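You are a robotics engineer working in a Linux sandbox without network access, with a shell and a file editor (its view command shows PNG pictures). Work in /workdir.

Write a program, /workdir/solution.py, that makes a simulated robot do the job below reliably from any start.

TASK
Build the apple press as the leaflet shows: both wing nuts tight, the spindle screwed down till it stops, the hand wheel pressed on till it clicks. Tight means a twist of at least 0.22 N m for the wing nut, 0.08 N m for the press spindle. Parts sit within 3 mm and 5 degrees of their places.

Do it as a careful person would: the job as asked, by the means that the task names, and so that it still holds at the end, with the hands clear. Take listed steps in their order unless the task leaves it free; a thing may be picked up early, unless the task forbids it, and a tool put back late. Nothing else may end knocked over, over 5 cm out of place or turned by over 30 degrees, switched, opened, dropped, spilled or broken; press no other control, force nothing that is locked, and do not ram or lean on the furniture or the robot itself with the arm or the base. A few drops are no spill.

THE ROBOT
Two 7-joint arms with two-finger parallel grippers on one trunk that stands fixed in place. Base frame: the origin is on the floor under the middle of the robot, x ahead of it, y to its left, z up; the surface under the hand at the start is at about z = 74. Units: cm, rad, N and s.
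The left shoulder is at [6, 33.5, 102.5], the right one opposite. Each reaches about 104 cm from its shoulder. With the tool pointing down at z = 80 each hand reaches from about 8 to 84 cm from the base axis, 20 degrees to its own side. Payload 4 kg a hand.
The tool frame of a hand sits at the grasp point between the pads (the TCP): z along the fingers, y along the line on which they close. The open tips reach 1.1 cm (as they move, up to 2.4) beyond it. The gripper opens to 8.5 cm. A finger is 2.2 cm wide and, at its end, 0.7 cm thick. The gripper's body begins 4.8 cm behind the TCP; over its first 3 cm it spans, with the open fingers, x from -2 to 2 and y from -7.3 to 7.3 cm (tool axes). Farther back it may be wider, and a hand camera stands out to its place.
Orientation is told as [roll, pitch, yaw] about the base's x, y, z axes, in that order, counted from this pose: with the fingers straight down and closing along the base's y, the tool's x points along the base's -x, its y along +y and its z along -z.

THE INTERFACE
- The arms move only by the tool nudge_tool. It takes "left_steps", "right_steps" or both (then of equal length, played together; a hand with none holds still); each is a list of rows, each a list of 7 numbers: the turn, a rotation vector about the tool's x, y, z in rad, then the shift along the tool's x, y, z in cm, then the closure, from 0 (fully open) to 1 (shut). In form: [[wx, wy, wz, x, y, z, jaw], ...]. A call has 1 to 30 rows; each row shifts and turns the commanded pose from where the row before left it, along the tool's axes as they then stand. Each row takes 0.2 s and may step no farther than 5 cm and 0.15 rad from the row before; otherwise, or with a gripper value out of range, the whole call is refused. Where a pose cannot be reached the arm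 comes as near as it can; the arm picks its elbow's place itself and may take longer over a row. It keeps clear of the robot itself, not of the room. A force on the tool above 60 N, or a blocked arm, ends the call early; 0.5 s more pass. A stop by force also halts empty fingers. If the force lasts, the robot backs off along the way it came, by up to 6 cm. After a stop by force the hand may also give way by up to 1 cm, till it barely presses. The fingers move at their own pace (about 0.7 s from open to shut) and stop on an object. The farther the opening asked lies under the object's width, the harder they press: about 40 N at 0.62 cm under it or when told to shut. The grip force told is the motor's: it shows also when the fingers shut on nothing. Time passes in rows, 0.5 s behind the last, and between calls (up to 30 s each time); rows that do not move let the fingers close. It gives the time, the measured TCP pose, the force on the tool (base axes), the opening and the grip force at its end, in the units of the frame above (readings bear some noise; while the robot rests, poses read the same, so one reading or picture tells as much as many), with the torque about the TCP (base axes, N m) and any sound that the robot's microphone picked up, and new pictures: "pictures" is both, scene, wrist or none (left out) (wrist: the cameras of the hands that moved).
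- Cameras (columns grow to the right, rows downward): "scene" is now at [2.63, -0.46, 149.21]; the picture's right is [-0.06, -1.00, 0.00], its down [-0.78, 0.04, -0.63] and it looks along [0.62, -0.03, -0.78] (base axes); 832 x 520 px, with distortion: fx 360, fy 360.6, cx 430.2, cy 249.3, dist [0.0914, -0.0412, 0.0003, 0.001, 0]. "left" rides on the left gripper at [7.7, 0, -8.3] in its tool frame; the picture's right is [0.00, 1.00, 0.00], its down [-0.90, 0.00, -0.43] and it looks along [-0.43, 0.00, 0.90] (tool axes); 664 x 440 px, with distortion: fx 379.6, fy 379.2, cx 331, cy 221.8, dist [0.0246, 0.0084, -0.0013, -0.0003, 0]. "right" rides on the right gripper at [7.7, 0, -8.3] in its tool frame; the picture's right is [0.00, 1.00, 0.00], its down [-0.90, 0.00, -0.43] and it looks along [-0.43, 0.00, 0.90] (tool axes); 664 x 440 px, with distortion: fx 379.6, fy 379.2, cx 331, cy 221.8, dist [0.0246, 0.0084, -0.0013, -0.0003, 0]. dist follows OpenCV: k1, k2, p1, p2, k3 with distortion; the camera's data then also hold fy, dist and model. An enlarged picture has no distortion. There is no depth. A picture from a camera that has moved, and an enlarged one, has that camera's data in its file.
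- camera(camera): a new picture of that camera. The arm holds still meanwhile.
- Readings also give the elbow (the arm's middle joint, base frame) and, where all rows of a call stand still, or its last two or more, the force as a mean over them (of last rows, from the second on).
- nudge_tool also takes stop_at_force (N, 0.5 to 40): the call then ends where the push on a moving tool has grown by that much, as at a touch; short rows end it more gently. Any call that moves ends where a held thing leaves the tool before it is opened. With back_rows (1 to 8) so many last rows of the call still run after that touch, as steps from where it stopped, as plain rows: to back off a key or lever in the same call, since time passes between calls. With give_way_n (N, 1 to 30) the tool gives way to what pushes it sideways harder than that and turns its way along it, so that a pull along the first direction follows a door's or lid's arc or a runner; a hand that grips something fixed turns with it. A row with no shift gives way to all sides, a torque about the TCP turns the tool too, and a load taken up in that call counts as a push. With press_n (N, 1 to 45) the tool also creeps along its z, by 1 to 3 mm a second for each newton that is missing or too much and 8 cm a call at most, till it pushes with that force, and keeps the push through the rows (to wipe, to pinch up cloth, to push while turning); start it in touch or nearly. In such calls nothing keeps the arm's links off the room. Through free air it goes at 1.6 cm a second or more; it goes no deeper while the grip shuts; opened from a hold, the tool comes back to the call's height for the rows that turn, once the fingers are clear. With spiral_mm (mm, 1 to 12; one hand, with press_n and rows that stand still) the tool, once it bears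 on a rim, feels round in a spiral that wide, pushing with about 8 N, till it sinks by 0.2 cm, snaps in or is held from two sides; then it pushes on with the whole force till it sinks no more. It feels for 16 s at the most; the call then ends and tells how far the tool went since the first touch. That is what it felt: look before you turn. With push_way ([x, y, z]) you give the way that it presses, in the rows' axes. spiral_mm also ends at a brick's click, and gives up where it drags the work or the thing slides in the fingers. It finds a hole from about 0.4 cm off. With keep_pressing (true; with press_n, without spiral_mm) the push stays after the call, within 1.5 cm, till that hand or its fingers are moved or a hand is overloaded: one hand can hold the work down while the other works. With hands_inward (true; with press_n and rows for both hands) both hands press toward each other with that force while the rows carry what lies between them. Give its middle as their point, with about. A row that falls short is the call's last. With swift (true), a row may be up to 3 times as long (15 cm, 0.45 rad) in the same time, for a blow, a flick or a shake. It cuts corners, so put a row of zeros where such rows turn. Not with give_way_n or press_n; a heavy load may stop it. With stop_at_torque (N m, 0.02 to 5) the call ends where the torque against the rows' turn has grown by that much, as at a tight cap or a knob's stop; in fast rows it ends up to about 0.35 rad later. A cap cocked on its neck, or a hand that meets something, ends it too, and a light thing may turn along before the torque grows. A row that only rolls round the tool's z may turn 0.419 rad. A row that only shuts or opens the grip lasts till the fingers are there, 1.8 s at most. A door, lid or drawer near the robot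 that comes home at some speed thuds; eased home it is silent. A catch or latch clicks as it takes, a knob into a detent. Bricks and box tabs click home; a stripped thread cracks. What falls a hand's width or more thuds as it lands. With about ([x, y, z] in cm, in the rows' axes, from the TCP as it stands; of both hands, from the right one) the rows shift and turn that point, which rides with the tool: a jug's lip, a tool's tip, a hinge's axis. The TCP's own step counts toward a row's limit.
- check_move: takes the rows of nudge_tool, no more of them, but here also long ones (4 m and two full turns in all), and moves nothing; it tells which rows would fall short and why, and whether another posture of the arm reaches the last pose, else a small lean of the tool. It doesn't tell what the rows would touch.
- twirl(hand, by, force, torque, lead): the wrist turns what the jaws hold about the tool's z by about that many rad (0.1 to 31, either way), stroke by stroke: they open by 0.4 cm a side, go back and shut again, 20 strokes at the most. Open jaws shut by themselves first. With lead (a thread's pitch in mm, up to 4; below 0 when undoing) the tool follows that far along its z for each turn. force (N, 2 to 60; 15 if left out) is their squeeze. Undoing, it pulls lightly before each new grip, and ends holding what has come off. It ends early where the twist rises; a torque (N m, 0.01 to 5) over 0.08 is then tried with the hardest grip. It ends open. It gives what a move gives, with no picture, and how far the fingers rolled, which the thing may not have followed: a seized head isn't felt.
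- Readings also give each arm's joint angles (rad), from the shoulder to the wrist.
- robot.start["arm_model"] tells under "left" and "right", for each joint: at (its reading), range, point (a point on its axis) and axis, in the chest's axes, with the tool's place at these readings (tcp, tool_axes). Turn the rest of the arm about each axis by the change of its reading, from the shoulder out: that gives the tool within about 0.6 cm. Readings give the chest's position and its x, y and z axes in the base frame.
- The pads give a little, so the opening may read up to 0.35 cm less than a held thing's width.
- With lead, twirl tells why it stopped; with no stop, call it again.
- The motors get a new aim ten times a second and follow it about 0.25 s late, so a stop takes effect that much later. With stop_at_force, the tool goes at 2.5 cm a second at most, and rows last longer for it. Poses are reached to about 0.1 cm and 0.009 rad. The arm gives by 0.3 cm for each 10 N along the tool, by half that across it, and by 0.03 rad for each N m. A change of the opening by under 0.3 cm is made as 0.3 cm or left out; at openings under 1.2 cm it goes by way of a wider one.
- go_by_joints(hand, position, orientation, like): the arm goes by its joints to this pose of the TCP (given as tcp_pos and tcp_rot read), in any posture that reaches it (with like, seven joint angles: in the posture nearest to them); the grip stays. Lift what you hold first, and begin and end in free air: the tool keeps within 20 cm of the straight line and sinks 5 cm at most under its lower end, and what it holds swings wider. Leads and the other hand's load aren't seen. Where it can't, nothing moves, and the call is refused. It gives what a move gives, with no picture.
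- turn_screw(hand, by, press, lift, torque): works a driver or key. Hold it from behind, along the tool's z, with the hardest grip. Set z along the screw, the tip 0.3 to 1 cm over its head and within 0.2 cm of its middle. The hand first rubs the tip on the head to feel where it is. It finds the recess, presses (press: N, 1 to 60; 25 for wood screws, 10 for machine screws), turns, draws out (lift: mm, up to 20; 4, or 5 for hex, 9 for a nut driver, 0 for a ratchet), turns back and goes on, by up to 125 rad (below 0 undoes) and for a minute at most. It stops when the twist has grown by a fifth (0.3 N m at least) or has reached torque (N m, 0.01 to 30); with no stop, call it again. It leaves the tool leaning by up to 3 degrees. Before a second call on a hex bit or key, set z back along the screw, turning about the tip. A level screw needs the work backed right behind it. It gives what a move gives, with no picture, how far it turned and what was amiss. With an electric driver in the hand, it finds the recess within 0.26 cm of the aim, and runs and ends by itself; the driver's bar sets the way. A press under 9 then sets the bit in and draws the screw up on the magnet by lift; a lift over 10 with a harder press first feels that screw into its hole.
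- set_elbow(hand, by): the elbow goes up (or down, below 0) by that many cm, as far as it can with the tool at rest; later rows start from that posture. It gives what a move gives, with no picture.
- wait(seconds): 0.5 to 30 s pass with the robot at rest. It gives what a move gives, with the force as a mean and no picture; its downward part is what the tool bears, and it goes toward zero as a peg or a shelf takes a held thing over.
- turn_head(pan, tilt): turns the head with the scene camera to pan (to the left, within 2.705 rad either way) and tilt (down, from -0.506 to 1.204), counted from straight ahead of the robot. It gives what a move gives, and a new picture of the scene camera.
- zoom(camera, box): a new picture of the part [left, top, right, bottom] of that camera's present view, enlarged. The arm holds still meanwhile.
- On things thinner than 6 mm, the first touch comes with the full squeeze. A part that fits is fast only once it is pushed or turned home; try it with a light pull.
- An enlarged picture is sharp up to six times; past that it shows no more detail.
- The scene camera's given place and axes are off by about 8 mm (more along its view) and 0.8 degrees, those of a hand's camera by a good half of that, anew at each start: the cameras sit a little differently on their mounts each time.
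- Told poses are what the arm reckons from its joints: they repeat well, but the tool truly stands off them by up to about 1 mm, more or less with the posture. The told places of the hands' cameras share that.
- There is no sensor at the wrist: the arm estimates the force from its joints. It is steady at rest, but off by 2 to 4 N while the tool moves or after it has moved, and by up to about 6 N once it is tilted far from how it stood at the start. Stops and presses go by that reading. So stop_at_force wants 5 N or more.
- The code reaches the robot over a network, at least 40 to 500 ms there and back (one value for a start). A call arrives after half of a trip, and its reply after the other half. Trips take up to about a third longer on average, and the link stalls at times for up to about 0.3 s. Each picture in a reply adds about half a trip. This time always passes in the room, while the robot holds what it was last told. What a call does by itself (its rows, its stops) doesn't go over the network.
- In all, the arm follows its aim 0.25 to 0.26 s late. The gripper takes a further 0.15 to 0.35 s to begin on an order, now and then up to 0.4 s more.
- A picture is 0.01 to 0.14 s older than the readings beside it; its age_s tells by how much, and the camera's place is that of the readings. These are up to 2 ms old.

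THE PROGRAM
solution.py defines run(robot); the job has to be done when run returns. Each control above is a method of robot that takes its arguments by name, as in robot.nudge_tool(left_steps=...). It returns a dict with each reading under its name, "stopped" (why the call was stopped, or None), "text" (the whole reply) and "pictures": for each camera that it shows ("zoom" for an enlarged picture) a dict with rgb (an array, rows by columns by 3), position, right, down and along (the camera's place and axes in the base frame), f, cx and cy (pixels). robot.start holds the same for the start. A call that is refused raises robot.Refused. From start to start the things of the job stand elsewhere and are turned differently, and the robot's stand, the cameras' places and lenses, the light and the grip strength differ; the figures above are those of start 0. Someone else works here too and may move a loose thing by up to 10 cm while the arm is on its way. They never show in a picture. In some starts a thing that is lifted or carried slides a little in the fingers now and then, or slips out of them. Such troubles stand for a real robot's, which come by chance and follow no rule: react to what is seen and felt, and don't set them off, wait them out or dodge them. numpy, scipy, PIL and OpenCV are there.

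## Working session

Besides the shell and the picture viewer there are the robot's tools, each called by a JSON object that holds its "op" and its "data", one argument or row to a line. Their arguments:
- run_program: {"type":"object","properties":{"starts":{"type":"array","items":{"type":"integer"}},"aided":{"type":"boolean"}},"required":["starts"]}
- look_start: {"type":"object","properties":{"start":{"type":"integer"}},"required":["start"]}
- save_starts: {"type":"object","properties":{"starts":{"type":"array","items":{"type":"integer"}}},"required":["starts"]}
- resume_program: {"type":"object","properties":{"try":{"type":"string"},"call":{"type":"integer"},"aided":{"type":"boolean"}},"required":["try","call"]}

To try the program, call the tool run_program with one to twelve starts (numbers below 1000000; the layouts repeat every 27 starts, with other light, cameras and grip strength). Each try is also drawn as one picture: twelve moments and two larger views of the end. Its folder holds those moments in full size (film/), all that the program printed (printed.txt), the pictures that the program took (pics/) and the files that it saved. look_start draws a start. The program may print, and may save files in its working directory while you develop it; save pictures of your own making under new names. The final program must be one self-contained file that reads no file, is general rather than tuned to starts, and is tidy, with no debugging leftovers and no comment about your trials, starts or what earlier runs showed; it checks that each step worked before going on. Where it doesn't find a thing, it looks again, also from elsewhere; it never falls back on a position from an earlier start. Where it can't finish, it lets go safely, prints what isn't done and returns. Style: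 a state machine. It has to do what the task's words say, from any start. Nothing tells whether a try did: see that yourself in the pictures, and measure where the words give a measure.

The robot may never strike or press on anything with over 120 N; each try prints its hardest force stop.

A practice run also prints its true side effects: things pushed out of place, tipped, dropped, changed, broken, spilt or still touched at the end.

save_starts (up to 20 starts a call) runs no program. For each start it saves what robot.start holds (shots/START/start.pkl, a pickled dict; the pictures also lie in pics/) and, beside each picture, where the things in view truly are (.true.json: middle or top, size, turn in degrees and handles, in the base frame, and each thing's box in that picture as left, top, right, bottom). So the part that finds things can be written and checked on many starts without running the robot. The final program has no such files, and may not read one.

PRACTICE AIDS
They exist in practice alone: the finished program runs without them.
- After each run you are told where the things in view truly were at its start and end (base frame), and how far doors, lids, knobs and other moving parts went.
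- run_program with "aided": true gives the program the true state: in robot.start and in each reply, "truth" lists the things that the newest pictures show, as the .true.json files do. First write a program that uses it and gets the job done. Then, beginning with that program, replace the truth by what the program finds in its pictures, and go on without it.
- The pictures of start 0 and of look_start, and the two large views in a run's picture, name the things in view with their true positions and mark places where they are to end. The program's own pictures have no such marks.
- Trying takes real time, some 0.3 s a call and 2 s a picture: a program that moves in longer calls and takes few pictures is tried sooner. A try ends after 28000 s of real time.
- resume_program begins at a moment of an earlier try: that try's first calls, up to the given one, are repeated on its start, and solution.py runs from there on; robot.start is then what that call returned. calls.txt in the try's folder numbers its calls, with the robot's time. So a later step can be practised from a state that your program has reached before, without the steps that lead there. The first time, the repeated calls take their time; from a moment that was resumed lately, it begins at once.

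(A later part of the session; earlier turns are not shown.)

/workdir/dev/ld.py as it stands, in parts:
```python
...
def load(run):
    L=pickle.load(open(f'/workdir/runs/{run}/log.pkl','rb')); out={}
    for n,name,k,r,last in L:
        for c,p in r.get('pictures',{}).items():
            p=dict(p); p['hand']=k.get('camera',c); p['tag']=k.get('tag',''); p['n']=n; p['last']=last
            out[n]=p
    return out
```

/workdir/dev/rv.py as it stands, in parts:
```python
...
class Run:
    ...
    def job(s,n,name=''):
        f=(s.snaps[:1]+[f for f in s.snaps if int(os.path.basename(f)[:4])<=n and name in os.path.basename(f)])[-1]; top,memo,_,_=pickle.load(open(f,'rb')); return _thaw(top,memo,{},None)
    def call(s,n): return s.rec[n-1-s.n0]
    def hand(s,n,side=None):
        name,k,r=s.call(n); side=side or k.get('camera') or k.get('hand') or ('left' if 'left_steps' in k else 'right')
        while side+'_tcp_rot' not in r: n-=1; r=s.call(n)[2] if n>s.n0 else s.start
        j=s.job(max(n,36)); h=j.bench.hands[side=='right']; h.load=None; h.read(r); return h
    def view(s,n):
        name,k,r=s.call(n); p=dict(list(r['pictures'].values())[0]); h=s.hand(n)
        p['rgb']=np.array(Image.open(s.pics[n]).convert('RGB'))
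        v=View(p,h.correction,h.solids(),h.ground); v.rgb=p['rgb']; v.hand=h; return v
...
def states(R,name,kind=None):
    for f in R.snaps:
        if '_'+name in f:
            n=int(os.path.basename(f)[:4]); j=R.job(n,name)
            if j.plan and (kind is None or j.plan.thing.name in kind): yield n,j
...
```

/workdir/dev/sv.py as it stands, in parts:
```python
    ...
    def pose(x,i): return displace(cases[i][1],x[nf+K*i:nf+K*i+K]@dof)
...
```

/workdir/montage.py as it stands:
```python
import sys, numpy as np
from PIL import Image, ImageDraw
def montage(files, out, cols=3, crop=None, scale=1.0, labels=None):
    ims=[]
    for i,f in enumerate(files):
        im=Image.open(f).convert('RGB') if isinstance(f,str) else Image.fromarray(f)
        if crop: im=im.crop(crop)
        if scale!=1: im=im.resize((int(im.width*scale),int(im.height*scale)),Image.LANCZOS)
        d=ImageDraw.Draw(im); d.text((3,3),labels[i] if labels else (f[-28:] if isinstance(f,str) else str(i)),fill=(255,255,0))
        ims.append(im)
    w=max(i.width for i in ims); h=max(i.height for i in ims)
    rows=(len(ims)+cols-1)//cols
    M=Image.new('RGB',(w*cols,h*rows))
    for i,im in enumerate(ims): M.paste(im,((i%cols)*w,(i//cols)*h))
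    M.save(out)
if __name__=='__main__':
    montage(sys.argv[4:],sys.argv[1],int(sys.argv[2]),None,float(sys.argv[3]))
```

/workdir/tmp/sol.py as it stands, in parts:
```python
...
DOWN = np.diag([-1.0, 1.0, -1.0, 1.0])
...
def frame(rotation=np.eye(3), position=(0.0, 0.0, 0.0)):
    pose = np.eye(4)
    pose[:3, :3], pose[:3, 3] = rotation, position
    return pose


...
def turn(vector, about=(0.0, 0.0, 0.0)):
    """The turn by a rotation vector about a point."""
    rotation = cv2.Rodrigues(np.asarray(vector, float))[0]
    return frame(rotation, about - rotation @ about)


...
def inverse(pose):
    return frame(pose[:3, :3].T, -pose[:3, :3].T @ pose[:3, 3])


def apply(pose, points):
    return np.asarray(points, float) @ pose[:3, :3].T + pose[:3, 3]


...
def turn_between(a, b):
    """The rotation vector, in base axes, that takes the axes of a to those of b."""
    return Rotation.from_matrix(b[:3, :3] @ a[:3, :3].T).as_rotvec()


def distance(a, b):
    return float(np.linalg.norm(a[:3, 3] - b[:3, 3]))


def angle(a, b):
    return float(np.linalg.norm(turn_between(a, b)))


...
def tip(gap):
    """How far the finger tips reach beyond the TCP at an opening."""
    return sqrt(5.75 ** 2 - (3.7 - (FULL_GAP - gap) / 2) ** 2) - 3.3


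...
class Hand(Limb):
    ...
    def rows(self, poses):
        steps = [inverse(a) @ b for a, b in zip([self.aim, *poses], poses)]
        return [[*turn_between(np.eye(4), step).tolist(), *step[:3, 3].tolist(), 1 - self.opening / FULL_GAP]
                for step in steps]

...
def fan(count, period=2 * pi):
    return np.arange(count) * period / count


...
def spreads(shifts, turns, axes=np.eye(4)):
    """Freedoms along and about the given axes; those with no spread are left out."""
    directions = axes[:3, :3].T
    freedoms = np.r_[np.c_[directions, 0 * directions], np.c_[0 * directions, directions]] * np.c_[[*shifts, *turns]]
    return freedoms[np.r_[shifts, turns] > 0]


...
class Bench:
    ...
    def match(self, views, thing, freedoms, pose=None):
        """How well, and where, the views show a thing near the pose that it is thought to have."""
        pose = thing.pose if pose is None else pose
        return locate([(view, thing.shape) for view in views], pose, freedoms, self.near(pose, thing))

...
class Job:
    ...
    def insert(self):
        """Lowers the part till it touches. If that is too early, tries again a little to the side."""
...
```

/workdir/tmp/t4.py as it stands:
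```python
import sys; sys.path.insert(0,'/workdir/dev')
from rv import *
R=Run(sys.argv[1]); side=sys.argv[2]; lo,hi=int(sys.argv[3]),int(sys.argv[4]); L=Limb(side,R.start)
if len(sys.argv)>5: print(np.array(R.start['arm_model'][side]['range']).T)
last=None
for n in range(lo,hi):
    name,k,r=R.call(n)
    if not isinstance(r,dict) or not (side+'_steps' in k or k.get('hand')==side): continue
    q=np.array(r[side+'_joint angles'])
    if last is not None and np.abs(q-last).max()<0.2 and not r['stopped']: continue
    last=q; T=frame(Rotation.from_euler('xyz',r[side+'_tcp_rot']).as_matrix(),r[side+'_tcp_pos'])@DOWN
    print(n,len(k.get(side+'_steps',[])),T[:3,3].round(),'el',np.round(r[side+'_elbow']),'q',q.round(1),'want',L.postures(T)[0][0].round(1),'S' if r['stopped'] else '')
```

```bash
cd /workdir && python3 tmp/t4.py 021_start13 right 225 328 r | cut -c1-150; grep -m1 "leant" runs/021_start13/log.txt
```

```text
[[-3.054 -2.199 -3.054  0.035 -3.054 -2.042 -3.054]
 [ 3.054  2.199  3.054  2.531  3.054  2.042  3.054]]
242 4 [ 46. -51. 105.] el [  8. -34. 145.] q [-0.3  0.   0.3  1.9 -0.4  0.8  0.8] want [-0.6  0.1  0.   1.9 -0.3  0.8  0.8] 
244 7 [ 72. -51. 105.] el [ 30. -38. 137.] q [-0.2  0.6  0.3  1.1 -0.4  1.1  0.5] want [-0.3  0.6 -0.   1.1 -0.2  1.   0.4] 
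246 9 [ 72. -16. 105.] el [ 27. -21. 137.] q [ 0.5  0.6  0.4  1.1 -0.2  1.  -0.2] want [ 0.3  0.6 -0.   1.1  0.2  1.  -0.4] 
248 7 [ 46. -16. 105.] el [  7. -32. 144.] q [ 1.   0.   0.5  1.9  0.3  0.8 -0.7] want [ 0.6  0.  -0.   1.9  0.3  0.8 -0.8] 
250 10 [ 43. -51. 111.] el [ -0. -39. 144.] q [ 0.7 -0.2  1.   1.8  0.2  1.  -0. ] want [-0.5 -0.1  0.   1.8 -0.1  1.   0.3] 
260 4 [ 43. -54. 105.] el [  1. -44. 143.] q [ 1.  -0.3  1.5  1.9  0.1  0.8  0.4] want [-0.7  0.  -0.   1.9 -0.4  0.9  0.9] 
262 8 [ 69. -54. 105.] el [ 24. -53. 135.] q [ 2.2 -0.7  2.2  1.2  0.5  1.1  0. ] want [-0.4  0.6 -0.   1.2 -0.2  1.   0.5] 
264 10 [ 69. -19. 105.] el [ 29. -36. 138.] q [ 3.  -0.6  2.4  1.3  0.7  1.1 -0.7] want [ 0.3  0.5  0.   1.3  0.2  0.9 -0.4] 
266 7 [ 43. -19. 105.] el [  1. -27. 144.] q [ 2.5  0.2  2.2  2.   0.   0.8 -0.4] want [ 0.6 -0.1 -0.   2.   0.3  0.8 -0.7] 
268 9 [ 43. -51. 111.] el [  5. -28. 144.] q [ 2.   0.1  2.7  1.8 -0.2  1.   0.5] want [-0.5 -0.1  0.   1.8 -0.1  1.   0.3] 
280 7 [ 74. -48. 105.] el [ 30. -46. 135.] q [ 2.6 -0.7  2.6  1.   0.3  1.1  0.1] want [-0.3  0.7 -0.   1.  -0.1  1.1  0.3] 
282 9 [ 74. -13. 105.] el [ 38. -34. 130.] q [ 3.1 -0.9  2.   1.   1.1  1.3 -0.8] want [ 0.4  0.7 -0.   0.9  0.2  1.1 -0.4] 
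284 7 [ 49. -13. 105.] el [ 20. -39. 142.] q [ 2.7 -0.4  1.7  1.8  0.8  1.1 -1.2] want [ 0.6  0.1 -0.   1.8  0.3  0.9 -0.8] 
286 11 [ 43. -51. 111.] el [  0. -58. 136.] q [ 1.3 -0.7  1.   1.8  0.8  1.3 -0.7] want [-0.5 -0.1 -0.   1.8 -0.1  1.   0.3] 
296 4 [ 46. -51. 105.] el [  3. -64. 131.] q [ 1.5 -0.8  1.2  1.9  0.9  1.2 -0.4] want [-0.6  0.1 -0.   1.9 -0.3  0.8  0.8] 
298 7 [ 51. -53. 105.] el [  9. -63. 132.] q [ 1.6 -0.8  1.4  1.8  1.   1.2 -0.4] want [-0.5  0.2 -0.   1.7 -0.3  0.9  0.7] S
299 6 [ 43. -51. 111.] el [  0. -57. 137.] q [ 1.3 -0.6  1.   1.8  0.8  1.3 -0.6] want [-0.5 -0.1  0.   1.8 -0.1  1.   0.3] 
309 4 [ 45. -51. 105.] el [  3. -63. 132.] q [ 1.4 -0.8  1.2  1.9  0.9  1.2 -0.4] want [-0.6  0.1  0.   1.9 -0.3  0.8  0.8] 
311 7 [ 71. -51. 105.] el [ 28. -59. 127.] q [ 2.2 -1.   1.7  1.1  1.1  1.3 -0.3] want [-0.3  0.6 -0.   1.1 -0.2  1.   0.4] 
313 9 [ 72. -16. 105.] el [ 37. -39. 130.] q [ 2.9 -0.9  1.9  1.1  1.2  1.3 -0.9] want [ 0.3  0.6 -0.   1.1  0.2  1.  -0.4] 
315 7 [ 46. -16. 105.] el [ 20. -44. 141.] q [ 2.4 -0.4  1.4  1.9  0.9  1.2 -1.3] want [ 0.6  0.  -0.   1.9  0.3  0.8 -0.8] 
317 10 [ 43. -51. 111.] el [  4. -64. 131.] q [ 1.5 -0.8  0.9  1.8  1.   1.5 -0.8] want [-0.5 -0.1  0.   1.8 -0.1  1.   0.3] 
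327 4 [ 43. -53. 108.] el [  4. -67. 127.] q [ 1.5 -1.   1.   1.9  1.1  1.5 -0.6] want [-0.6 -0.  -0.   1.9 -0.3  0.9  0.7] S
[298 585]   <nudge_tool> the right upper arm leant on something, up to 37 N|hardest press of base, trunk or arm so far: 35 N|stops so far: 1|stopped in row 4 (right hand): the arm was blocked; the commanded pose is now the measured one F [ 2.   0.5 -0.6] T [ 0.2  -0.15  0.25]
```

```bash
cd /workdir && cat > tmp/t5.py <<'E'
import sys; sys.path.insert(0,'/workdir/dev')
from rv import *
for name in sys.argv[1:]:
  R=Run(name); print('#',name)
  ns=[int(os.path.basename(f)[:4]) for f in R.snaps if 'turn_spindle' in f]; allns=sorted({int(os.path.basename(f)[:4]) for f in R.snaps})
  for n0 in ns:
    n1=[n for n in allns if n>n0][0]; out=[]; j=R.job(n0,'turn_spindle'); sp=j.thing.pose[:3,3]; stopped=False
    for n in range(n0+5,n1+1):
        nm,k,r=R.call(n)
        if nm!='nudge_tool': continue
        s='left' if 'left_steps' in k else 'right'; rows=np.array(k[s+'_steps']); F=np.array(r[s+'_contact_force']); T=np.array(r[s+'_torque']); P=np.array(r[s+'_tcp_pos'])
        tz=T[2]+np.cross((P-sp)/100,F)[2]
        if 'stop_at_torque' in k: out.append('[%s %.2f F%.0f,%.0f,%.0f]'%(r['stopped'][:14] if r['stopped'] else '',tz,*F)); stopped=bool(r['stopped'])
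        elif np.abs(rows[:,:6]).max()<1e-6: out.append('%s%.2f'%('o' if rows[0,6]<0.6 else '',tz))
    if stopped or n0 in ns[:2]: print(n0,' '.join(out))
E
python3 tmp/t5.py 021_start0 021_start8 021_start6 021_start11 021_start3
```

```text
# 021_start0
848 0.11 [ -0.14 F-6,-0,1] o-0.16
855 -0.02 [ -0.22 F-4,-1,-1] o-0.21
1009 -0.01 [stopped in row -0.23 F-2,1,-0] -0.28 0.31 0.68 o-0.14
# 021_start8
700 -0.15 [ -0.04 F-4,-2,2] o-0.07
707 -0.10 [ -0.09 F-3,-2,-0] o-0.09
742 -0.11 [stopped in row 0.16 F1,-1,-2] 0.17 0.09 0.07 -0.02 -0.13 -0.13 -0.16 -0.12 -0.19 -0.08 o-0.02
881 -0.07 [stopped in row -0.21 F0,3,-4] -0.24 0.10 0.42 o-0.10
# 021_start6
692 0.26 [ 0.11 F-2,-2,2] o0.06
699 0.32 [ 0.27 F-3,-2,3] o0.14
853 0.19 [stopped in row 0.05 F0,-0,1] 0.01 0.30 0.28 0.85 o0.15
# 021_start11
798 -0.03 [ 0.39 F-4,2,6] o0.10
805 -0.10 [ 0.27 F-4,0,4] o0.25
959 -0.01 [stopped in row -0.03 F1,3,3] -0.03 0.38 o-0.02
# 021_start3
743 -0.03 [ 0.40 F-6,4,2] o0.38
750 0.06 [ 0.21 F-4,4,3] o0.21
757 -0.16 [stopped in row 0.06 F-0,1,1] 0.05 0.05 0.19 -0.12 0.14 0.20 0.18 0.23 0.21 0.18 o0.15
798 -0.07 [stopped in row 0.41 F-2,-0,1] 0.42 o0.27
811 -0.31 [stopped in row -0.07 F-1,0,1] -0.08 -0.08 -0.05 -0.16 -0.02 0.11 o0.09
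841 -0.21 [stopped in row 0.47 F-2,-2,1] 0.46 o0.16
861 -0.16 [stopped in row 0.12 F-2,1,0] 0.11 -0.10 -0.01 -0.03 -0.01 0.17 0.22 0.09 0.21 0.16 o0.25
902 -0.06 [stopped in row 0.10 F-2,0,-1] 0.08 0.28 0.29 0.19 0.24 0.09 0.21 0.21 0.32 0.24 o0.19
936 -0.25 [stopped in row 0.21 F-2,0,0] 0.20 o0.29
949 -0.06 [stopped in row -0.07 F-0,0,-1] -0.07 -0.01 -0.05 0.04 0.23 0.31 0.07 0.28 -0.12 0.09 o0.17
983 -0.20 [stopped in row 0.15 F-1,1,-1] 0.15 0.29 o0.46
1019 -0.16 [stopped in row 0.24 F-1,-1,0] 0.25 o0.12
```

```bash
cd /workdir && cat > tmp/t6.py <<'E'
import sys; sys.path.insert(0,'/workdir/dev')
from rv import *
for name in sys.argv[1:]:
  R=Run(name); print('#',name)
  ns=[int(os.path.basename(f)[:4]) for f in R.snaps if 'press_wheel' in f]; allns=sorted({int(os.path.basename(f)[:4]) for f in R.snaps})
  for n0 in ns[:2]:
    n1=[n for n in allns if n>n0][0]; j=R.job(n0,'press_wheel'); w=j.thing.pose[:3,3]; out=['wheel %.2f'%(w[2]-74)]
    for n in range(n0+1,n1+1):
        nm,k,r=R.call(n)
        if nm!='nudge_tool' or not ('stop_at_force' in k or 'press_n' in k): continue
        s='left' if 'left_steps' in k else 'right'; h=R.hand(n,s); t=apply(h.pose,Z*tip(0))
        out.append('[%s tip %s F %s %s]'%(k.get('press_n',''),(t-w*(1,1,0)-74*Z).round(2),h.force.round(),'snap' if 'snap' in r['text'] else 'S' if r['stopped'] else ''))
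    print(n0,' '.join(out))
E
python3 tmp/t6.py 021_start0 021_start8 021_start6 021_start11 021_start3; for s in 0 8; do python3 dev/brief.py 021_start$s 300 | cut -c1-420 | tail -4; done
```

```text
# 021_start0
1043 wheel 24.74 [ tip [ 0.61  0.38 26.15] F [-1.  1.  1.] S] [15 tip [ 0.62  0.38 26.13] F [-2. -0. 16.] ] [25 tip [ 0.62  0.38 26.12] F [-4. -1. 25.] ] [35 tip [ 0.63  0.33 26.04] F [-7. -3. 35.] snap]
# 021_start8
915 wheel 24.66 [ tip [ 0.62  0.31 26.15] F [-1.  0. -1.] S] [15 tip [ 0.68  0.33 26.13] F [ 0.  0. 15.] ] [25 tip [ 0.7   0.32 26.11] F [-2. -1. 25.] ] [35 tip [ 0.69  0.31 26.05] F [-5. -3. 36.] snap]
# 021_start6
891 wheel 24.66 [ tip [ 0.58 -0.26 26.12] F [0. 0. 6.] ]
920 wheel 24.70 [ tip [ 0.67 -0.3  26.13] F [-0. -0.  7.] ]
# 021_start11
991 wheel 24.65 [ tip [ 0.6  -0.37 26.23] F [-1.  4.  4.] S] [15 tip [ 0.63 -0.38 26.21] F [-0.  4. 14.] ] [25 tip [ 0.6  -0.41 26.1 ] F [-2.  4. 25.] snap]
1000 wheel 24.86 [ tip [ 0.66 -0.29 26.12] F [0. 4. 7.] ]
# 021_start3
1058 wheel 24.81 [ tip [ 0.67 -0.28 26.38] F [-1.  0.  5.] ]
1141 wheel 24.83 [ tip [ 0.66 -0.3  26.38] F [-2.  1.  0.] S] [15 tip [ 0.72 -0.34 26.36] F [-2.  0. 15.] ] [25 tip [ 0.73 -0.36 26.29] F [-2.  1. 24.] ] [35 tip [ 0.7  -0.36 26.26] F [-5.  3. 35.] snap]
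460 nut R24/66 n.87 n.89 n.90 b.78 i0.15 n.90 T[-0.15 -0.11 0.01]t0 {right lean 0} 21.21 21.12 21.10 21.08 20.97 20.92 20.85 20.77 20.75 20.68 20.58 20.43 tq |606 <nudge_tool> stopped in row 2 (right hand): the held thing left the tool F [-1.1 -0.9 -0.2] T [0.16 -0.26 0.01] |616 <nudge_tool> stopped in row 1 (right hand): the held thing left the tool F [-0.1 1.4 -1.7] T [-0.01 -0.02 0.07] 20.44 tq |633 <nudge_tool> s
634 nut R24/66 n.78 n.77 n.84 b.00 i0.02 n.81 T[-0.11 -10.23 -2.69]t0 {left lean 4} 21.13 |670 !! TROUBLE in turn_nut : the nut is not seen where it should be |671 >> search {left lean 4} 21.05 20.90 20.92 20.75 20.75 20.71 20.68 20.60 20.53 20.47 20.44 |789 <nudge_tool> stopped in row 4 (left hand): the held thing left the tool F [-1. 2.2 1.2] T [0.2 0.06 0.65] |793 <nudge_tool> stopped in row 1 (left hand): the hel
824 spi R58/25 s.65 s.68 s.68 b.85 i0.11 s.75 T[-0.06 -0.23 -2.78]t0 s.75 {right lean 22} 17.69 17.60 17.54 17.52 17.46 17.40 17.35 17.31 17.24 17.25 17.20 17.17 17.12 17.09 17.07 17.03 16.98 16.94 16.88 16.85 16.79 16.75 16.73 tq 16.67
1023 whe R22/22 w.00 w.72 w.81 s.54 i-0.09 w.98 T[-0.08 -0.07 -6.04]t0 |1048 <nudge_tool> heard: snap F [-7.4 -2.9 35.] T [-0.01 -0.03 -0.03] |1048 pressed -0.11 w.64 |1051 press_wheel 0 at [-0.02 -0.25 24.66] cpu 0 |1051 >> finish
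341 nut L24/66 n.89 n.96 n.91 b.76 i0.17 n.91 T[0.01 -0.05 -0.18]t0 {right lean 0} 21.05 20.95 20.90 20.84 20.77 20.70 20.64 20.57 20.50 20.46 20.38 20.33 tq |488 <nudge_tool> stopped in row 1 (right hand): the held thing left the tool F [0.2 1.4 -0.6] T [-0.21 0.13 0.08] |489 <nudge_tool> stopped in row 2 (right hand): the held thing left the tool F [-0.2 2.2 -1.2] T [-0.28 0.11 -0.05] |496 <nudge_tool> stopped in r
517 nut R20/70 n.84 n.89 |530 carry cpu 15 n.93 b.83 i0.04 n.91 T[-0.05 -10.04 -2.77]t0 {left lean 4} 20.93 21.03 20.97 20.89 20.84 20.77 20.69 20.64 20.58 20.50 20.47 |649 <nudge_tool> stopped in row 2 (left hand): the held thing left the tool F [2.6 -1. -1.7] T [0.17 0.35 -0.14] 20.37 tq |658 <nudge_tool> stopped in row 2 (left hand): the held thing left the tool F [1.1 -0.6 -1.4] T [-0.01 0.02 0.] |665 <nudge_tool
675 spi R15/68 s.72 s.76 s.71 b.93 i0.09 s.81 T[-0.11 -0.01 -2.82]t0 s.78 {right lean 22} 17.57 17.49 17.40 17.38 17.40 17.30 tq 17.20 17.19 17.15 17.09 17.06 17.00 17.01 16.94 16.87 16.87 16.83 16.81 16.75 16.68 16.67 16.62 16.57 tq 16.54
895 whe R15/15 w.79 w.68 w.70 s.36 i-0.10 w.83 T[-0.00 -0.04 -5.96]t0 |920 <nudge_tool> heard: snap F [-4.8 -3. 35.5] T [-0.1 0.2 0.02] |920 pressed -0.11 w.64 |923 press_wheel 0 at [-0.02 -0.01 24.57] cpu 0 |923 >> finish
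```

```bash
cd /workdir && sed -n '/^\[4[0-9] /p;/^\[50 /p' runs/021_start2/log.txt | cut -c1-200; sed -n '/^\[22[0-9] /p;/^\[232 /p' runs/021_start13/log.txt | cut -c1-200; grep -A0 "match stave\|insert d" runs/021_start11/log.txt | sed -n 1,20p | cut -c1-150; sed -n '/^\[5[45][0-9] /p' runs/021_start3/log.txt | cut -c1-140;  sed -n '/^\[6[67][0-9] /p' runs/021_start0/log.txt | cut -c1-140 | head -12
```

```text
[40 88]    grasp gap 4.720 sq 30.900 F [ 0.   0.8 -1.4] cpu 0
[41 89]   <nudge_tool> stopped in row 5 (right hand): the held thing left the tool; the commanded pose is now the measured one F [ 0.4 -0.2 -1.3] T [ 0.05  0.03 -0.01]
[41 89] !! TROUBLE in carry : the right hand was stopped on its way
[41 89] >> recover
[42 91] >> search
[50 100]    match cup sup 0.03 n 451 d [-0.389 -0.027  0.001] deg [-0. -0. -0.]
[50 100]    find cup (array([ 73.012, -28.873,  75.982]), -8, array([0.006, 0.999, 0.05 ]))
[50 100] !! TROUBLE in choose : the cup cannot be brought to its place
[50 100] >> recover
[50 100] >> survey
[220 431]    match stave sup 0.87 n 134 d [ 0.002 -0.009 -0.004] deg [-0.  -0.   0.1]
[222 435]    grasp gap 0.880 sq 50.700 F [ 1.4  0.2 -0.6] cpu 0
[223 437]   <nudge_tool> stopped in row 4 (left hand): the held thing left the tool; the commanded pose is now the measured one F [ 1.3  1.4 -0.5] T [-0.14  0.38 -0.05]
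[223 437] !! TROUBLE in carry : the left hand was stopped on its way
[223 437] >> recover
[224 439] >> search
[232 450]    match stave sup 0.24 n 553 d [-0.148 -0.252  0.016] deg [-0.   0.   4.1]
[232 450]    find stave (array([74.957, 13.646, 80.677]), 50, array([-0.024, -0.999,  0.022]))
[232 450] !! TROUBLE in choose : the stave cannot be brought to its place
[232 450] >> recover
[232 450] >> survey
[47 117]    insert d [-0.008 -0.006 -0.245] deg [ 0.2  0.  -0.3] cpu 0
--
[66 157]    insert d [-0.045  0.076  0.015] deg [ 0.  -0.   0.3] cpu 0
--
[74 175]    match stave sup 0.79 n 131 d [-0.113  0.285  0.028] deg [-0.1 -0.3 -0.1]
[77 180]    match stave sup 0.94 n 129 d [-0.016 -0.136  0.065] deg [-0.  -0.  -0.1]
--
[83 197]    match stave sup 0.89 n 52 d [0.043 0.134 0.131] deg [-0.6  0.   0.1]
--
[85 205]    insert d [-0.044 -0.068  0.032] deg [ 0.2  0.1 -0.2] cpu 0
[90 212]    match stave sup 0.87 n 259 d [-0.076  0.067  0.353] deg [-0.6 -0.   0. ]
--
[93 218]    match stave sup 0.83 n 131 d [ 0.203 -0.074 -0.013] deg [0.1 0.  0.1]
[96 223]    match stave sup 0.96 n 136 d [-0.082  0.036 -0.064] deg [-0.  -0.   0.1]
--
[100 230]    match stave sup 0.86 n 141 d [ 0.025 -0.029 -0.068] deg [-0.1 -0.8 -0. ]
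--
[102 238]    insert d [-0.01  -0.035  0.286] deg [-0.2 -0.   0. ] cpu 0
[107 244]    match stave sup 0.81 n 264 d [0.112 0.017 0.432] deg [ 0.2 -0.   0.2]
--
[540 1011]   <nudge_tool> stopped in row 15 (right hand): FORCE F [1.  3.1 2.1] T [-0.14  0.32 -0.03]
[540 1011]    insert d [-0.02   0.128  0.106] deg [ 0.1 -0.4  0.1] cpu 0
[545 1016]    match nut sup 0.89 n 436 d [0.037 0.104 0.012] deg [-0.1  0.1  0.1]
[545 1016]    truth wing nut [-0.154  0.038  0.038] 105.000 tilt 0 [95.1, 97.3]
[547 1026]    reach_nut left lean 6 cpu 0
[548 1026]    match nut sup 0.94 n 153 d [-0.006 -0.003 -0.014] deg [0.  0.  0.3]
[548 1026]    match nut sup 0.49 n 171 d [ 0.003 -0.008  0.004] deg [  0.    0.  -13.2]
[548 1026]    match nut sup 0.48 n 175 d [ 0.004 -0.008  0.006] deg [0.  0.  6.2]
[548 1026]    match nut sup 0.55 n 160 d [ 0.003 -0.009  0.005] deg [0.  0.  1.6]
[550 1030]    match nut sup 0.49 n 336 d [ 0.028 -0.01   0.064] deg [0.  0.  0.1]
[553 1035]      twist 0.230 F [ 0.3  0.5 -0.8] sq 0.100 q6 1.58 q7 -1.94
[556 1043]    turn_nut 1 at [ 0.058 10.191 21.148] cpu 1
[557 1043]    match nut sup 0.21 n 148 d [-0.071  0.044  0.013] deg [ 0.   0.  10.7]
[557 1043]    match nut sup 0.19 n 160 d [-0.004 -0.026 -0.027] deg [0.  0.  3.4]
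[557 1043]    match nut sup 0.16 n 156 d [-0.008 -0.032 -0.019] deg [ 0.  0. -0.]
[557 1043]    match nut sup 0.17 n 181 d [-0.012 -0.04  -0.016] deg [0.  0.  2.2]
[557 1043] !! TROUBLE in turn_nut : the nut is not seen where it should be
[557 1043] >> recover
[558 1046] >> search
[660 1160]    reach_nut left lean 4 cpu 0
[661 1160]    match nut sup 0.85 n 164 d [ 0.    -0.349 -0.003] deg [ 0.   0.  -1.5]
[661 1160]    match nut sup 0.50 n 176 d [ 0.008 -0.352  0.009] deg [ 0.   0.  -5.7]
[661 1160]    match nut sup 0.48 n 170 d [ 0.006 -0.351  0.007] deg [ 0.   0.  -4.2]
[661 1160]    match nut sup 0.63 n 141 d [ 0.006 -0.351  0.008] deg [ 0.   0.  -3.8]
[663 1162]    match nut sup 0.54 n 337 d [-0.108  0.278  0.089] deg [0. 0. 0.]
[666 1166]      twist 0.240 F [-0.3  1.9 -1.3] sq 0.000 q6 1.64 q7 -1.23
[669 1173]    turn_nut 1 at [-0.114 10.39  21.132] cpu 1
[670 1173]    match nut sup 0.27 n 178 d [ 0.113 -0.098 -0.023] deg [ 0.   0.  10.1]
[670 1173]    match nut sup 0.17 n 170 d [ 0.052 -0.066 -0.023] deg [ 0.  0. 11.]
[670 1173]    match nut sup 0.21 n 168 d [ 0.11  -0.095 -0.038] deg [  0.    0.  -12.5]
[670 1173]    match nut sup 0.13 n 169 d [ 0.067 -0.088 -0.03 ] deg [  0.    0.  -12.9]
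```

```bash
cd /workdir && cat > tmp/m.py <<'E'
"""m.py run:n[,n..] ...  -> montage of dbg overlays"""
import sys,cv2,glob; sys.path.insert(0,'/workdir')
from montage import montage
import os
ims=[]; args=sys.argv[1:]; cols=3; sc=0.7
for a in args:
    if a.startswith('-c'): cols=int(a[2:]); continue
    if a.startswith('-s'): sc=float(a[2:]); continue
    r,ns=a.split(':'); d=glob.glob('/workdir/runs/%s'%r)[0]
    for n in ns.split(','):
        f=sorted(glob.glob(d+'/dbg/*.jpg')); g=[x for x in f if int(os.path.basename(x)[:4])<=int(n)][-1]; ims.append(cv2.imread(g)[...,::-1].copy())
if os.path.exists('/workdir/tmp/a.png'): os.remove('/workdir/tmp/a.png')
montage(ims,'/workdir/tmp/a.png',cols,None,sc)
E
python3 tmp/m.py 021_start3:549,555,557 021_start0:662,668,670
```

```text
(no output)
```

View /workdir/tmp/a.png

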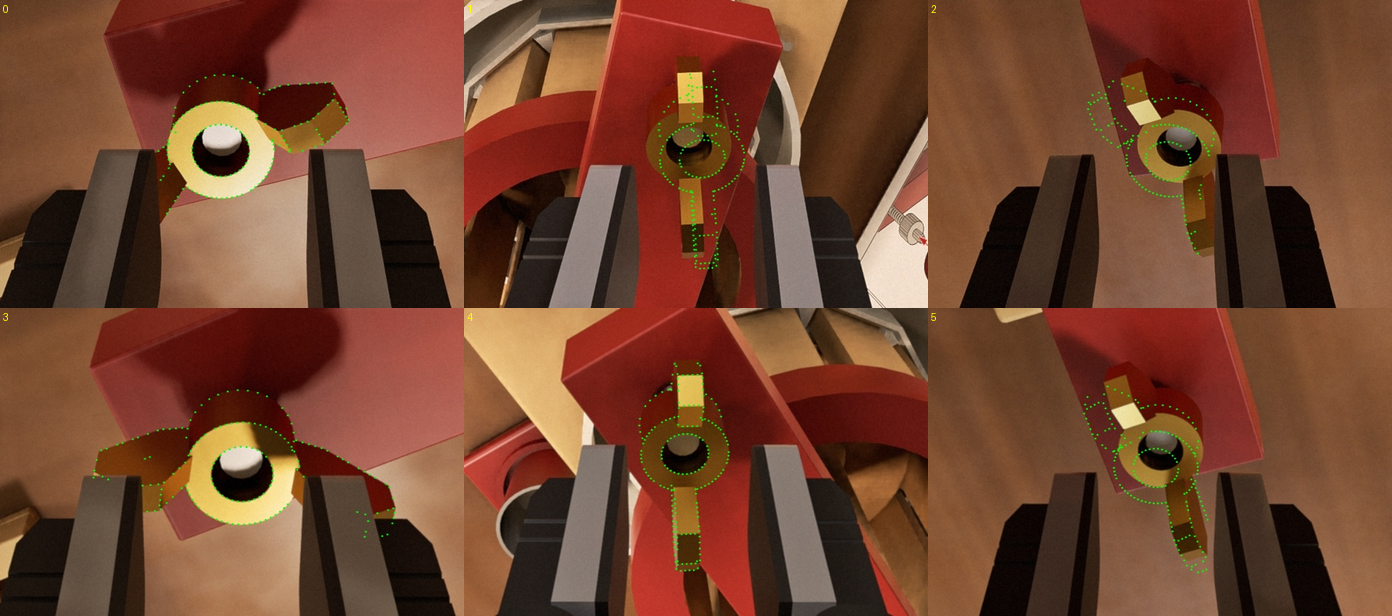

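```bash
cd /workdir && cat > tmp/t7.py <<'E'
import sys; sys.path.insert(0,'/workdir/dev')
from rv import *
for name in sys.argv[1:]:
  R=Run(name)
  ns=[int(os.path.basename(f)[:4]) for f in R.snaps if 'turn_nut' in f]; groups={}
  for n0 in ns:
    j=R.job(n0,'turn_nut'); groups.setdefault(j.number,[]).append((n0,j))
  for num,L in groups.items():
    A=[];B=[]
    for n0,j in L[:4]:
        nut=j.thing
        for n in (n0+1,n0+3):
            if R.call(n)[0] not in('zoom','camera'): continue
            v=R.view(n); ms=[j.bench.match([v],nut,spreads((.15,.15,.1),(0,0,.15)),nut.pose@turn(Z*t)) for t in fan(4,pi)]
            m=max(ms,key=lambda m:m.support)
            if m.support<0.7: continue
            T=v.hand.pose; A.append(np.c_[np.eye(2),T[:2,:2]]); B.append(m.pose[:2,3]); z=m.pose[2,3]-74
            if len(A)==1: z0=z; rel=apply(inverse(T),m.pose[:3,3])
    if len(A)<3: continue
    A=np.vstack(A); B=np.concatenate(B); x=np.linalg.lstsq(A,B,rcond=None)[0]; h=v.hand
    print(name,h.side,'e',x[2:],'p',x[:2],'rms %.3f'%np.std(A@x-B),len(B)//2,'z0 %.2f'%z0,'corr',h.correction[:3,3],np.degrees(turn_between(np.eye(4),h.correction)).round(2),flush=True)
E
(OMP_NUM_THREADS=1 python3 tmp/t7.py 021_start0 021_start8 021_start6 020_start5 > tmp/o1.txt 2>&1 &  OMP_NUM_THREADS=1 python3 tmp/t7.py 021_start11 021_start3 020_start12 020_start23 > tmp/o2.txt 2>&1; wait); cat tmp/o1.txt tmp/o2.txt
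```

```text
021_start0 right e [0.115 0.104] p [ 67.525 -14.961] rms 0.011 8 z0 21.20 corr [-0.454 -0.182  0.038] [-0.03 -0.19 -0.25]
021_start0 left e [ 0.193 -0.04 ] p [67.443  5.046] rms 0.014 7 z0 21.09 corr [-0.247 -0.116 -0.09 ] [-0.62 -0.11 -0.01]
021_start8 right e [0.059 0.011] p [ 67.566 -15.058] rms 0.008 8 z0 21.20 corr [-0.037  0.362  0.579] [0.05 0.43 0.33]
021_start8 left e [0.192 0.027] p [67.431  5.17 ] rms 0.011 8 z0 21.18 corr [-0.34   0.161  0.726] [0.07 0.3  0.41]
021_start6 left e [ 0.155 -0.027] p [67.449 -0.191] rms 0.018 8 z0 21.24 corr [-0.153 -0.227 -0.296] [-0.19  0.31  0.42]
021_start6 left e [ 0.163 -0.019] p [67.454 20.011] rms 0.010 8 z0 21.18 corr [-0.153 -0.227 -0.296] [-0.19  0.31  0.42]
020_start5 left e [0.137 0.078] p [67.504 -0.016] rms 0.010 8 z0 21.18 corr [-0.444 -0.23   0.009] [ 0.59  0.93 -0.17]
020_start5 left e [0.129 0.081] p [67.492 20.19 ] rms 0.015 8 z0 21.10 corr [-0.444 -0.23   0.009] [ 0.59  0.93 -0.17]
021_start11 left e [0.067 0.071] p [67.598 -0.033] rms 0.012 8 z0 21.38 corr [-0.053  0.875 -0.523] [-0.24 -0.02  0.01]
021_start11 left e [0.071 0.078] p [67.57  20.162] rms 0.013 8 z0 21.28 corr [-0.053  0.875 -0.523] [-0.24 -0.02  0.01]
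021_start3 right e [0.072 0.03 ] p [72.513 -5.133] rms 0.018 8 z0 21.15 corr [ 0.433 -0.184  1.178] [-0.4  -0.07  0.19]
021_start3 left e [0.211 0.01 ] p [72.419 15.089] rms 0.020 6 z0 21.14 corr [ 0.417 -0.019  0.282] [-0.27  0.21  0.04]
020_start12 right e [0.04  0.041] p [ 67.558 -15.071] rms 0.008 8 z0 21.21 corr [0.22  0.454 0.251] [0.16 0.04 0.01]
020_start12 left e [0.174 0.051] p [67.441  5.124] rms 0.014 8 z0 21.13 corr [ 0.167 -0.335 -0.444] [0.23 0.32 0.06]
020_start23 left e [0.024 0.019] p [67.593  0.021] rms 0.014 8 z0 21.19 corr [-0.207  0.229 -0.048] [ 0.34 -0.09  0.12]
020_start23 left e [0.044 0.021] p [67.595 20.236] rms 0.010 8 z0 21.18 corr [-0.207  0.229 -0.048] [ 0.34 -0.09  0.12]
```

```bash
cd /workdir && cat > tmp/t8.py <<'E'
import sys; sys.path.insert(0,'/workdir/dev')
from rv import *
for name in sys.argv[1:]:
  R=Run(name); out=[]
  for n,j in states(R,'align',('cup','nut','wheel','beam','plate')):
    v=R.view(n+1); th=j.thing; h=j.hand
    m=j.bench.match([v],th,spreads((.2,.2,.2),(.01,.01,.01)))
    c=apply(inverse(v.hand.pose),apply(m.pose,Z*apply(inverse(th.pose),apply(v.hand.pose,Z*1.8))[2]))
    out.append('%s%s y%.2f(%.2f)'%(th.name[:2],h.side[0].upper(),c[1],m.support))
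  print(name,' '.join(out))
  last=None; o=[]
  for n in range(280,len(R.rec)):
    r=R.call(n)[2]; t=isinstance(r,dict) and r.get('truth')
    if not t: continue
    d={q['name']:np.array(q['centre']) for q in t}
    if 'pressing plate' in d and 'juice pan' in d and d['pressing plate'][2]>85 and d['pressing plate'][2]<86.2:
        x=tuple((d['pressing plate']-d['juice pan']-(1.4,0,0))[:2].round(2))
        if x!=last: o.append('%d:%.2f,%.2f'%(n,*x))
        last=x
  print('   plate-pan',' '.join(o[:3]+['..']+o[-3:]),flush=True)
E
(OMP_NUM_THREADS=1 python3 tmp/t8.py 021_start0 021_start8 021_start6 020_start5 > tmp/o1.txt 2>&1 &  OMP_NUM_THREADS=1 python3 tmp/t8.py 021_start11 021_start3 020_start12 020_start23 > tmp/o2.txt 2>&1; wait); cat tmp/o1.txt tmp/o2.txt; python3 - <<'E'
import pickle
s,rec=pickle.load(open('/workdir/runs/021_start0/rec.pkl','rb'))
print(rec[400][2].get('truth',rec[401][2].get('truth'))[:2])
E
grep -A12 "PLAN 13" runs/021_start0/log.txt | cut -c1-150
```

```text
021_start0 nuL y0.05(0.82) cuR y0.02(0.94) plL y0.06(0.83) beR y0.13(0.88) beR y0.09(0.83) beL y0.03(0.94) nuR y0.06(0.90) nuR y0.17(0.84) whR y0.04(0.78)
   plate-pan 369:0.20,-0.30 370:0.20,-0.20 475:0.20,-0.30 .. 369:0.20,-0.30 370:0.20,-0.20 475:0.20,-0.30
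021_start8 cuR y0.02(0.94) plL y0.12(0.79) beR y0.08(0.87) nuL y0.10(0.91) nuR y0.01(0.93) whR y-0.01(0.71)
   plate-pan 315:0.20,-0.20 316:0.10,-0.20 533:0.20,-0.20 .. 315:0.20,-0.20 316:0.10,-0.20 533:0.20,-0.20
021_start6 cuR y0.01(0.96) plL y-0.04(0.87) beR y0.05(0.83) nuR y0.02(0.93) nuR y0.02(0.93) whR y-0.04(0.77)
   plate-pan 308:0.20,0.10 309:0.10,0.10 .. 308:0.20,0.10 309:0.10,0.10
020_start5 cuR y0.02(0.92) plL y0.12(0.88) plL y0.10(0.91) beL y0.14(0.82) nuR y0.05(0.88) nuR y0.08(0.92) whR y0.08(0.85)
   plate-pan 342:0.00,0.10 369:0.10,-0.10 370:0.10,0.00 .. 410:0.10,-0.10 914:0.10,0.00 1021:0.10,-0.10
021_start11 cuR y0.04(0.90) plL y-0.03(0.90) beL y-0.02(0.84) nuR y-0.06(0.73) nuL y-0.03(0.92) nuR y-0.05(0.89) nuR y0.01(0.85) whR y0.12(0.91)
   plate-pan 357:0.20,0.20 440:0.20,0.10 860:0.10,0.10 .. 440:0.20,0.10 860:0.10,0.10 867:0.10,0.20
021_start3 cuR y-0.02(0.95) plL y0.08(0.76) beL y0.08(0.86) nuR y-0.01(0.88) nuR y-0.03(0.89) whR y0.02(0.87)
   plate-pan 337:-0.20,0.10 338:-0.10,0.10 377:-0.20,0.10 .. 338:-0.10,0.10 377:-0.20,0.10 540:-0.10,0.10
020_start12 cuR y-0.01(0.93) plL y0.11(0.86) beR y0.05(0.89) nuR y-0.03(0.95) nuL y0.13(0.85)
   plate-pan 297:0.20,-0.10 298:0.30,-0.20 299:0.20,-0.10 .. 682:0.20,-0.10 1095:0.30,-0.10 1689:0.30,-0.20
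020_start23 cuR y0.06(0.97) plL y-0.05(0.91) beL y-0.08(0.93) nuL y0.03(0.91) nuR y0.01(0.93)
   plate-pan 301:0.20,0.20 4241:0.20,0.10 .. 301:0.20,0.20 4241:0.20,0.10
[{'name': 'steel juice cup', 'centre': [55.9, -5.0, 77.0], 'size': [4.8, 4.8, 3.6], 'yaw': -132.0, 'tilt': 0, 'foot_top_z': [75.2, 78.8]}, {'name': 'juice pan', 'centre': [66.0, -5.0, 80.9], 'size': [16.0, 18.8, 2.6], 'yaw': -90.0, 'tilt': 0, 'foot_top_z': [79.6, 82.2]}]
[352 635] == PLAN 13 plate [70.572 44.2   74.   ] left w 2.8 cost 0.1 lean 22 22 
[355 641]    match plate sup 0.88 n 199 d [-0.076 -0.189  0.011] deg [0. 0. 0.]
[358 646]    match plate sup 0.81 n 169 d [-0.013  0.038  0.023] deg [0. 0. 0.]
[360 650]    grasp gap 2.760 sq 35.100 F [ 1.3  0.  -2.4] cpu 0
[365 657]    match plate sup 0.82 n 157 d [ 0.023 -0.116 -0.402] deg [-0.7 -0.7  0. ]
[365 657]    match hoop sup 0.62 n 152 d [0.166 0.072 0.   ] deg [0. 0. 0.]
[369 673]   <nudge_tool> stopped in row 29 (left hand): FORCE F [-0.9 -0.6  0. ] T [ 0.03 -0.02  0.37]
[369 673]    insert d [ 0.206 -0.169 -0.064] deg [-0.  -0.1  0.2] cpu 0
[374 678]    match plate sup 0.51 n 386 d [ 0.081 -0.173  0.202] deg [-0.   0.9 -0. ]
[374 678]    truth pressing plate [ 0.056  0.029 -0.05 ] 38.000 tilt 0 [81.6, 90.3]
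[374 678] == PLAN 14 beam [ 56.354 -33.401  74.   ] right w 3.4 cost 0.9 lean 28 28 
[378 688]    match beam sup 1.00 n 221 d [-0.022  0.218  0.01 ] deg [ 0.  0. -0.]
[381 692]    match beam sup 1.00 n 127 d [ 0.025 -0.019 -0.012] deg [ 0.   0.  -0.1]
```

```bash
cd /workdir && cat > tmp/t9.py <<'E'
import sys; sys.path.insert(0,'/workdir/dev')
from rv import *
for name in sys.argv[1:]:
  R=Run(name)
  for n,j in states(R,'insert',('plate',)):
    seat=j.seat(); print(name,n,'tool z',seat[:3,2],'aim',j.hand.aim[:3,3]-seat[:3,3])
    for m in range(n,n+5):
        nm,k,r=R.call(m)
        if nm!='nudge_tool': continue
        h=R.hand(m); print('   ',m,len(k[h.side+'_steps']),(h.pose@j.hand.in_hand)[:3,3]-(seat@j.hand.in_hand)[:3,3],np.degrees(turn_between(seat,h.pose)).round(1),h.force,h.torque,(r['stopped'] or '')[:20])
E
python3 tmp/t9.py 021_start0 021_start8 021_start6 021_start11 021_start3
```

```text
021_start0 366 tool z [ 0.255 -0.252 -0.933] aim [ 0.011 -0.007  8.674]
    366 2 [ 0.058 -0.054  8.597] [-0.2 -0.1  0.2] [-0.9 -1.  -2. ] [ 0.09 -0.18  0.18] 
    367 6 [-0.013 -0.055  7.757] [-0.2 -0.1  0.1] [-1.  -0.7 -1.6] [ 0.2  -0.07  0.34] 
    368 30 [ 0.157 -0.105  3.337] [-0.2 -0.1  0.1] [ 0.2  0.6 -1.7] [-0.06 -0.01  0.31] 
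    369 30 [ 0.206 -0.169 -0.064] [-0.  -0.1  0.2] [-0.9 -0.6  0. ] [ 0.03 -0.02  0.37] stopped in row 29 (l
    370 2 [ 0.206 -0.169 -0.074] [-0.  -0.1  0.2] [-0.6 -1.1 -0.7] [ 0.03 -0.01  0.37] 
021_start8 312 tool z [ 0.321 -0.187 -0.928] aim [-0.01   0.011  8.683]
    312 1 [-0.027  0.057  8.631] [ 0.1 -0.1  0.2] [-0.3 -0.4 -3.2] [-0.07 -0.27  0.  ] 
    313 6 [-0.007  0.027  7.741] [ 0.1 -0.1  0.2] [ 0.   0.5 -2.4] [-0.08 -0.07  0.04] 
    314 30 [ 0.123 -0.063  3.261] [ 0.1 -0.1  0.2] [ 0.9  0.2 -2. ] [-0.05 -0.21  0.19] 
    315 30 [ 0.301 -0.157  0.001] [ 0.1 -0.1  0.2] [-0.3  0.5 -0.4] [-0.06 -0.13 -0.07] stopped in row 28 (l
    316 2 [ 0.221 -0.147 -0.029] [ 0.1 -0.1  0.2] [ 1.   0.5 -1.7] [-0.12 -0.01  0.01] 
021_start6 305 tool z [ 0.1   -0.359 -0.928] aim [0.012 0.012 8.714]
    305 1 [0.025 0.017 8.757] [-0.2  0.2  0.1] [-0.7 -0.9 -1.1] [ 0.03 -0.23  0.23] 
    306 6 [-0.005 -0.013  7.787] [-0.2  0.2  0.1] [-0.1 -1.5 -0.4] [0.22 0.   0.28] 
    307 30 [-0.031  0.122  3.227] [-0.2  0.3  0. ] [ 0.6 -1.5  0. ] [0.07 0.   0.24] 
    308 30 [0.025 0.206 0.077] [-0.2  0.2  0. ] [-0.2 -0.4  1.6] [0.04 0.05 0.23] stopped in row 26 (l
    309 2 [-0.039  0.211  0.077] [-0.2  0.1  0. ] [ 1.1 -1.   1. ] [0.11 0.21 0.05] 
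021_start11 354 tool z [ 0.123 -0.212 -0.969] aim [0.004 0.002 8.699]
    354 2 [0.038 0.04  8.695] [ 0.2 -0.1 -0.1] [-2.4  1.4 -0.6] [-0.14 -0.32  0.18] 
    355 6 [0.033 0.121 7.754] [ 0.2 -0.1 -0.1] [-2.3  1.8 -0.5] [-0.18 -0.29  0.19] 
    356 30 [-0.012  0.16   3.415] [ 0.2 -0.1 -0.1] [-1.   4.4  0.4] [-0.61 -0.12  0.04] 
    357 30 [-0.025  0.212  0.044] [-0.1 -0.2 -0.2] [0.  3.4 1. ] [-0.23  0.07  0.08] stopped in row 29 (l
    358 2 [-0.115  0.242  0.044] [-0.1 -0.2 -0.2] [-0.7  3.   1.5] [-0.24 -0.02  0.14] 
021_start3 334 tool z [ 0.319 -0.188 -0.929] aim [-0.001 -0.011  8.706]
    334 2 [-0.016 -0.055  8.726] [-0.1  0.1 -0.1] [-1.1  0.9 -1.3] [-0.27 -0.11 -0.01] 
    335 6 [ 0.022 -0.041  7.785] [ 0.   0.  -0.2] [-0.4 -0.5 -0.6] [-0.14 -0.12  0.23] 
    336 30 [-0.088  0.029  3.185] [ 0.   0.  -0.2] [-1.1  0.8 -0.8] [-0.19 -0.25  0.08] 
    337 30 [-0.12   0.044 -0.064] [-0.  -0.  -0.2] [-0.1  1.2 -0.1] [-0.23 -0.07 -0.07] stopped in row 28 (l
    338 2 [-0.13   0.054 -0.074] [-0.  -0.  -0.2] [-0.1  1.  -0.5] [-0.2  -0.01 -0.07] 
```

```bash
cd /workdir && cat > tmp/t10.py <<'E'
import sys; sys.path.insert(0,'/workdir/dev')
from rv import *
E={}
def pose(r,s): return frame(Rotation.from_euler('xyz',r[s+'_tcp_rot']).as_matrix(),r[s+'_tcp_pos'])@DOWN
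for name in ('021_start0','021_start8','021_start6'):
  R=Run(name); prev=None
  for n in range(20,len(R.rec)):
    nm,k,r=R.call(n)
    if not isinstance(r,dict) or 'left_tcp_rot' not in r: continue
    if nm=='nudge_tool' and prev is not None and not r['stopped'] and not prev['stopped'] and 'press_n' not in k:
        s='left' if 'left_steps' in k else 'right'; rows=np.array(k[s+'_steps'])
        if len(rows)>=12:
          for dp in (9,3,2,1):
            for dr in (9,4,3,2):
                T=pose(prev,s)
                for w in rows: T=T@frame(turn(np.round(w[:3],dr))[:3,:3],np.round(w[3:6],dp))
                key=('F' if 'stop_at_force' in k else 'T' if 'stop_at_torque' in k else '-',dp,dr)
                E.setdefault(key,[]).append((distance(T,pose(r,s)),angle(T,pose(r,s))))
    prev=r
for key in sorted(E):
    if key[1] in(9,2) or key[2]==9: e=np.array(E[key]); print(key,len(e),'rms',np.sqrt((e**2).mean(0)).round(4)*[1,100])
E
python3 tmp/t10.py; sed -n 366,370p runs/021_start0/calls.txt | cut -c1-400
```

```text
('-', 1, 9) 199 rms [0.34 0.61]
('-', 2, 2) 199 rms [0.85 5.6 ]
('-', 2, 3) 199 rms [0.169 0.7  ]
('-', 2, 4) 199 rms [0.16 0.61]
('-', 2, 9) 199 rms [0.16 0.61]
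('-', 3, 9) 199 rms [0.161 0.61 ]
('-', 9, 2) 199 rms [0.85 5.6 ]
('-', 9, 3) 199 rms [0.171 0.7  ]
('-', 9, 4) 199 rms [0.161 0.61 ]
('-', 9, 9) 199 rms [0.161 0.61 ]
('F', 1, 9) 8 rms [1.161 0.61 ]
('F', 2, 2) 8 rms [0.419 0.68 ]
('F', 2, 3) 8 rms [0.419 0.6  ]
('F', 2, 4) 8 rms [0.419 0.6  ]
('F', 2, 9) 8 rms [0.419 0.61 ]
('F', 3, 9) 8 rms [0.399 0.61 ]
('F', 9, 2) 8 rms [0.396 0.68 ]
('F', 9, 3) 8 rms [0.396 0.6  ]
('F', 9, 4) 8 rms [0.396 0.6  ]
('F', 9, 9) 8 rms [0.396 0.61 ]
('T', 1, 9) 152 rms [0.183 0.67 ]
('T', 2, 2) 152 rms [0.162 6.41 ]
('T', 2, 3) 152 rms [0.161 1.03 ]
('T', 2, 4) 152 rms [0.161 0.66 ]
('T', 2, 9) 152 rms [0.161 0.67 ]
('T', 3, 9) 152 rms [0.12 0.67]
('T', 9, 2) 152 rms [0.122 6.41 ]
('T', 9, 3) 152 rms [0.121 1.03 ]
('T', 9, 4) 152 rms [0.121 0.66 ]
('T', 9, 9) 152 rms [0.121 0.67 ]
366 658.8 s nudge_tool
367 660.5 s nudge_tool
368 667.1 s nudge_tool
369 673.4 s nudge_tool
370 674.9 s nudge_tool
```

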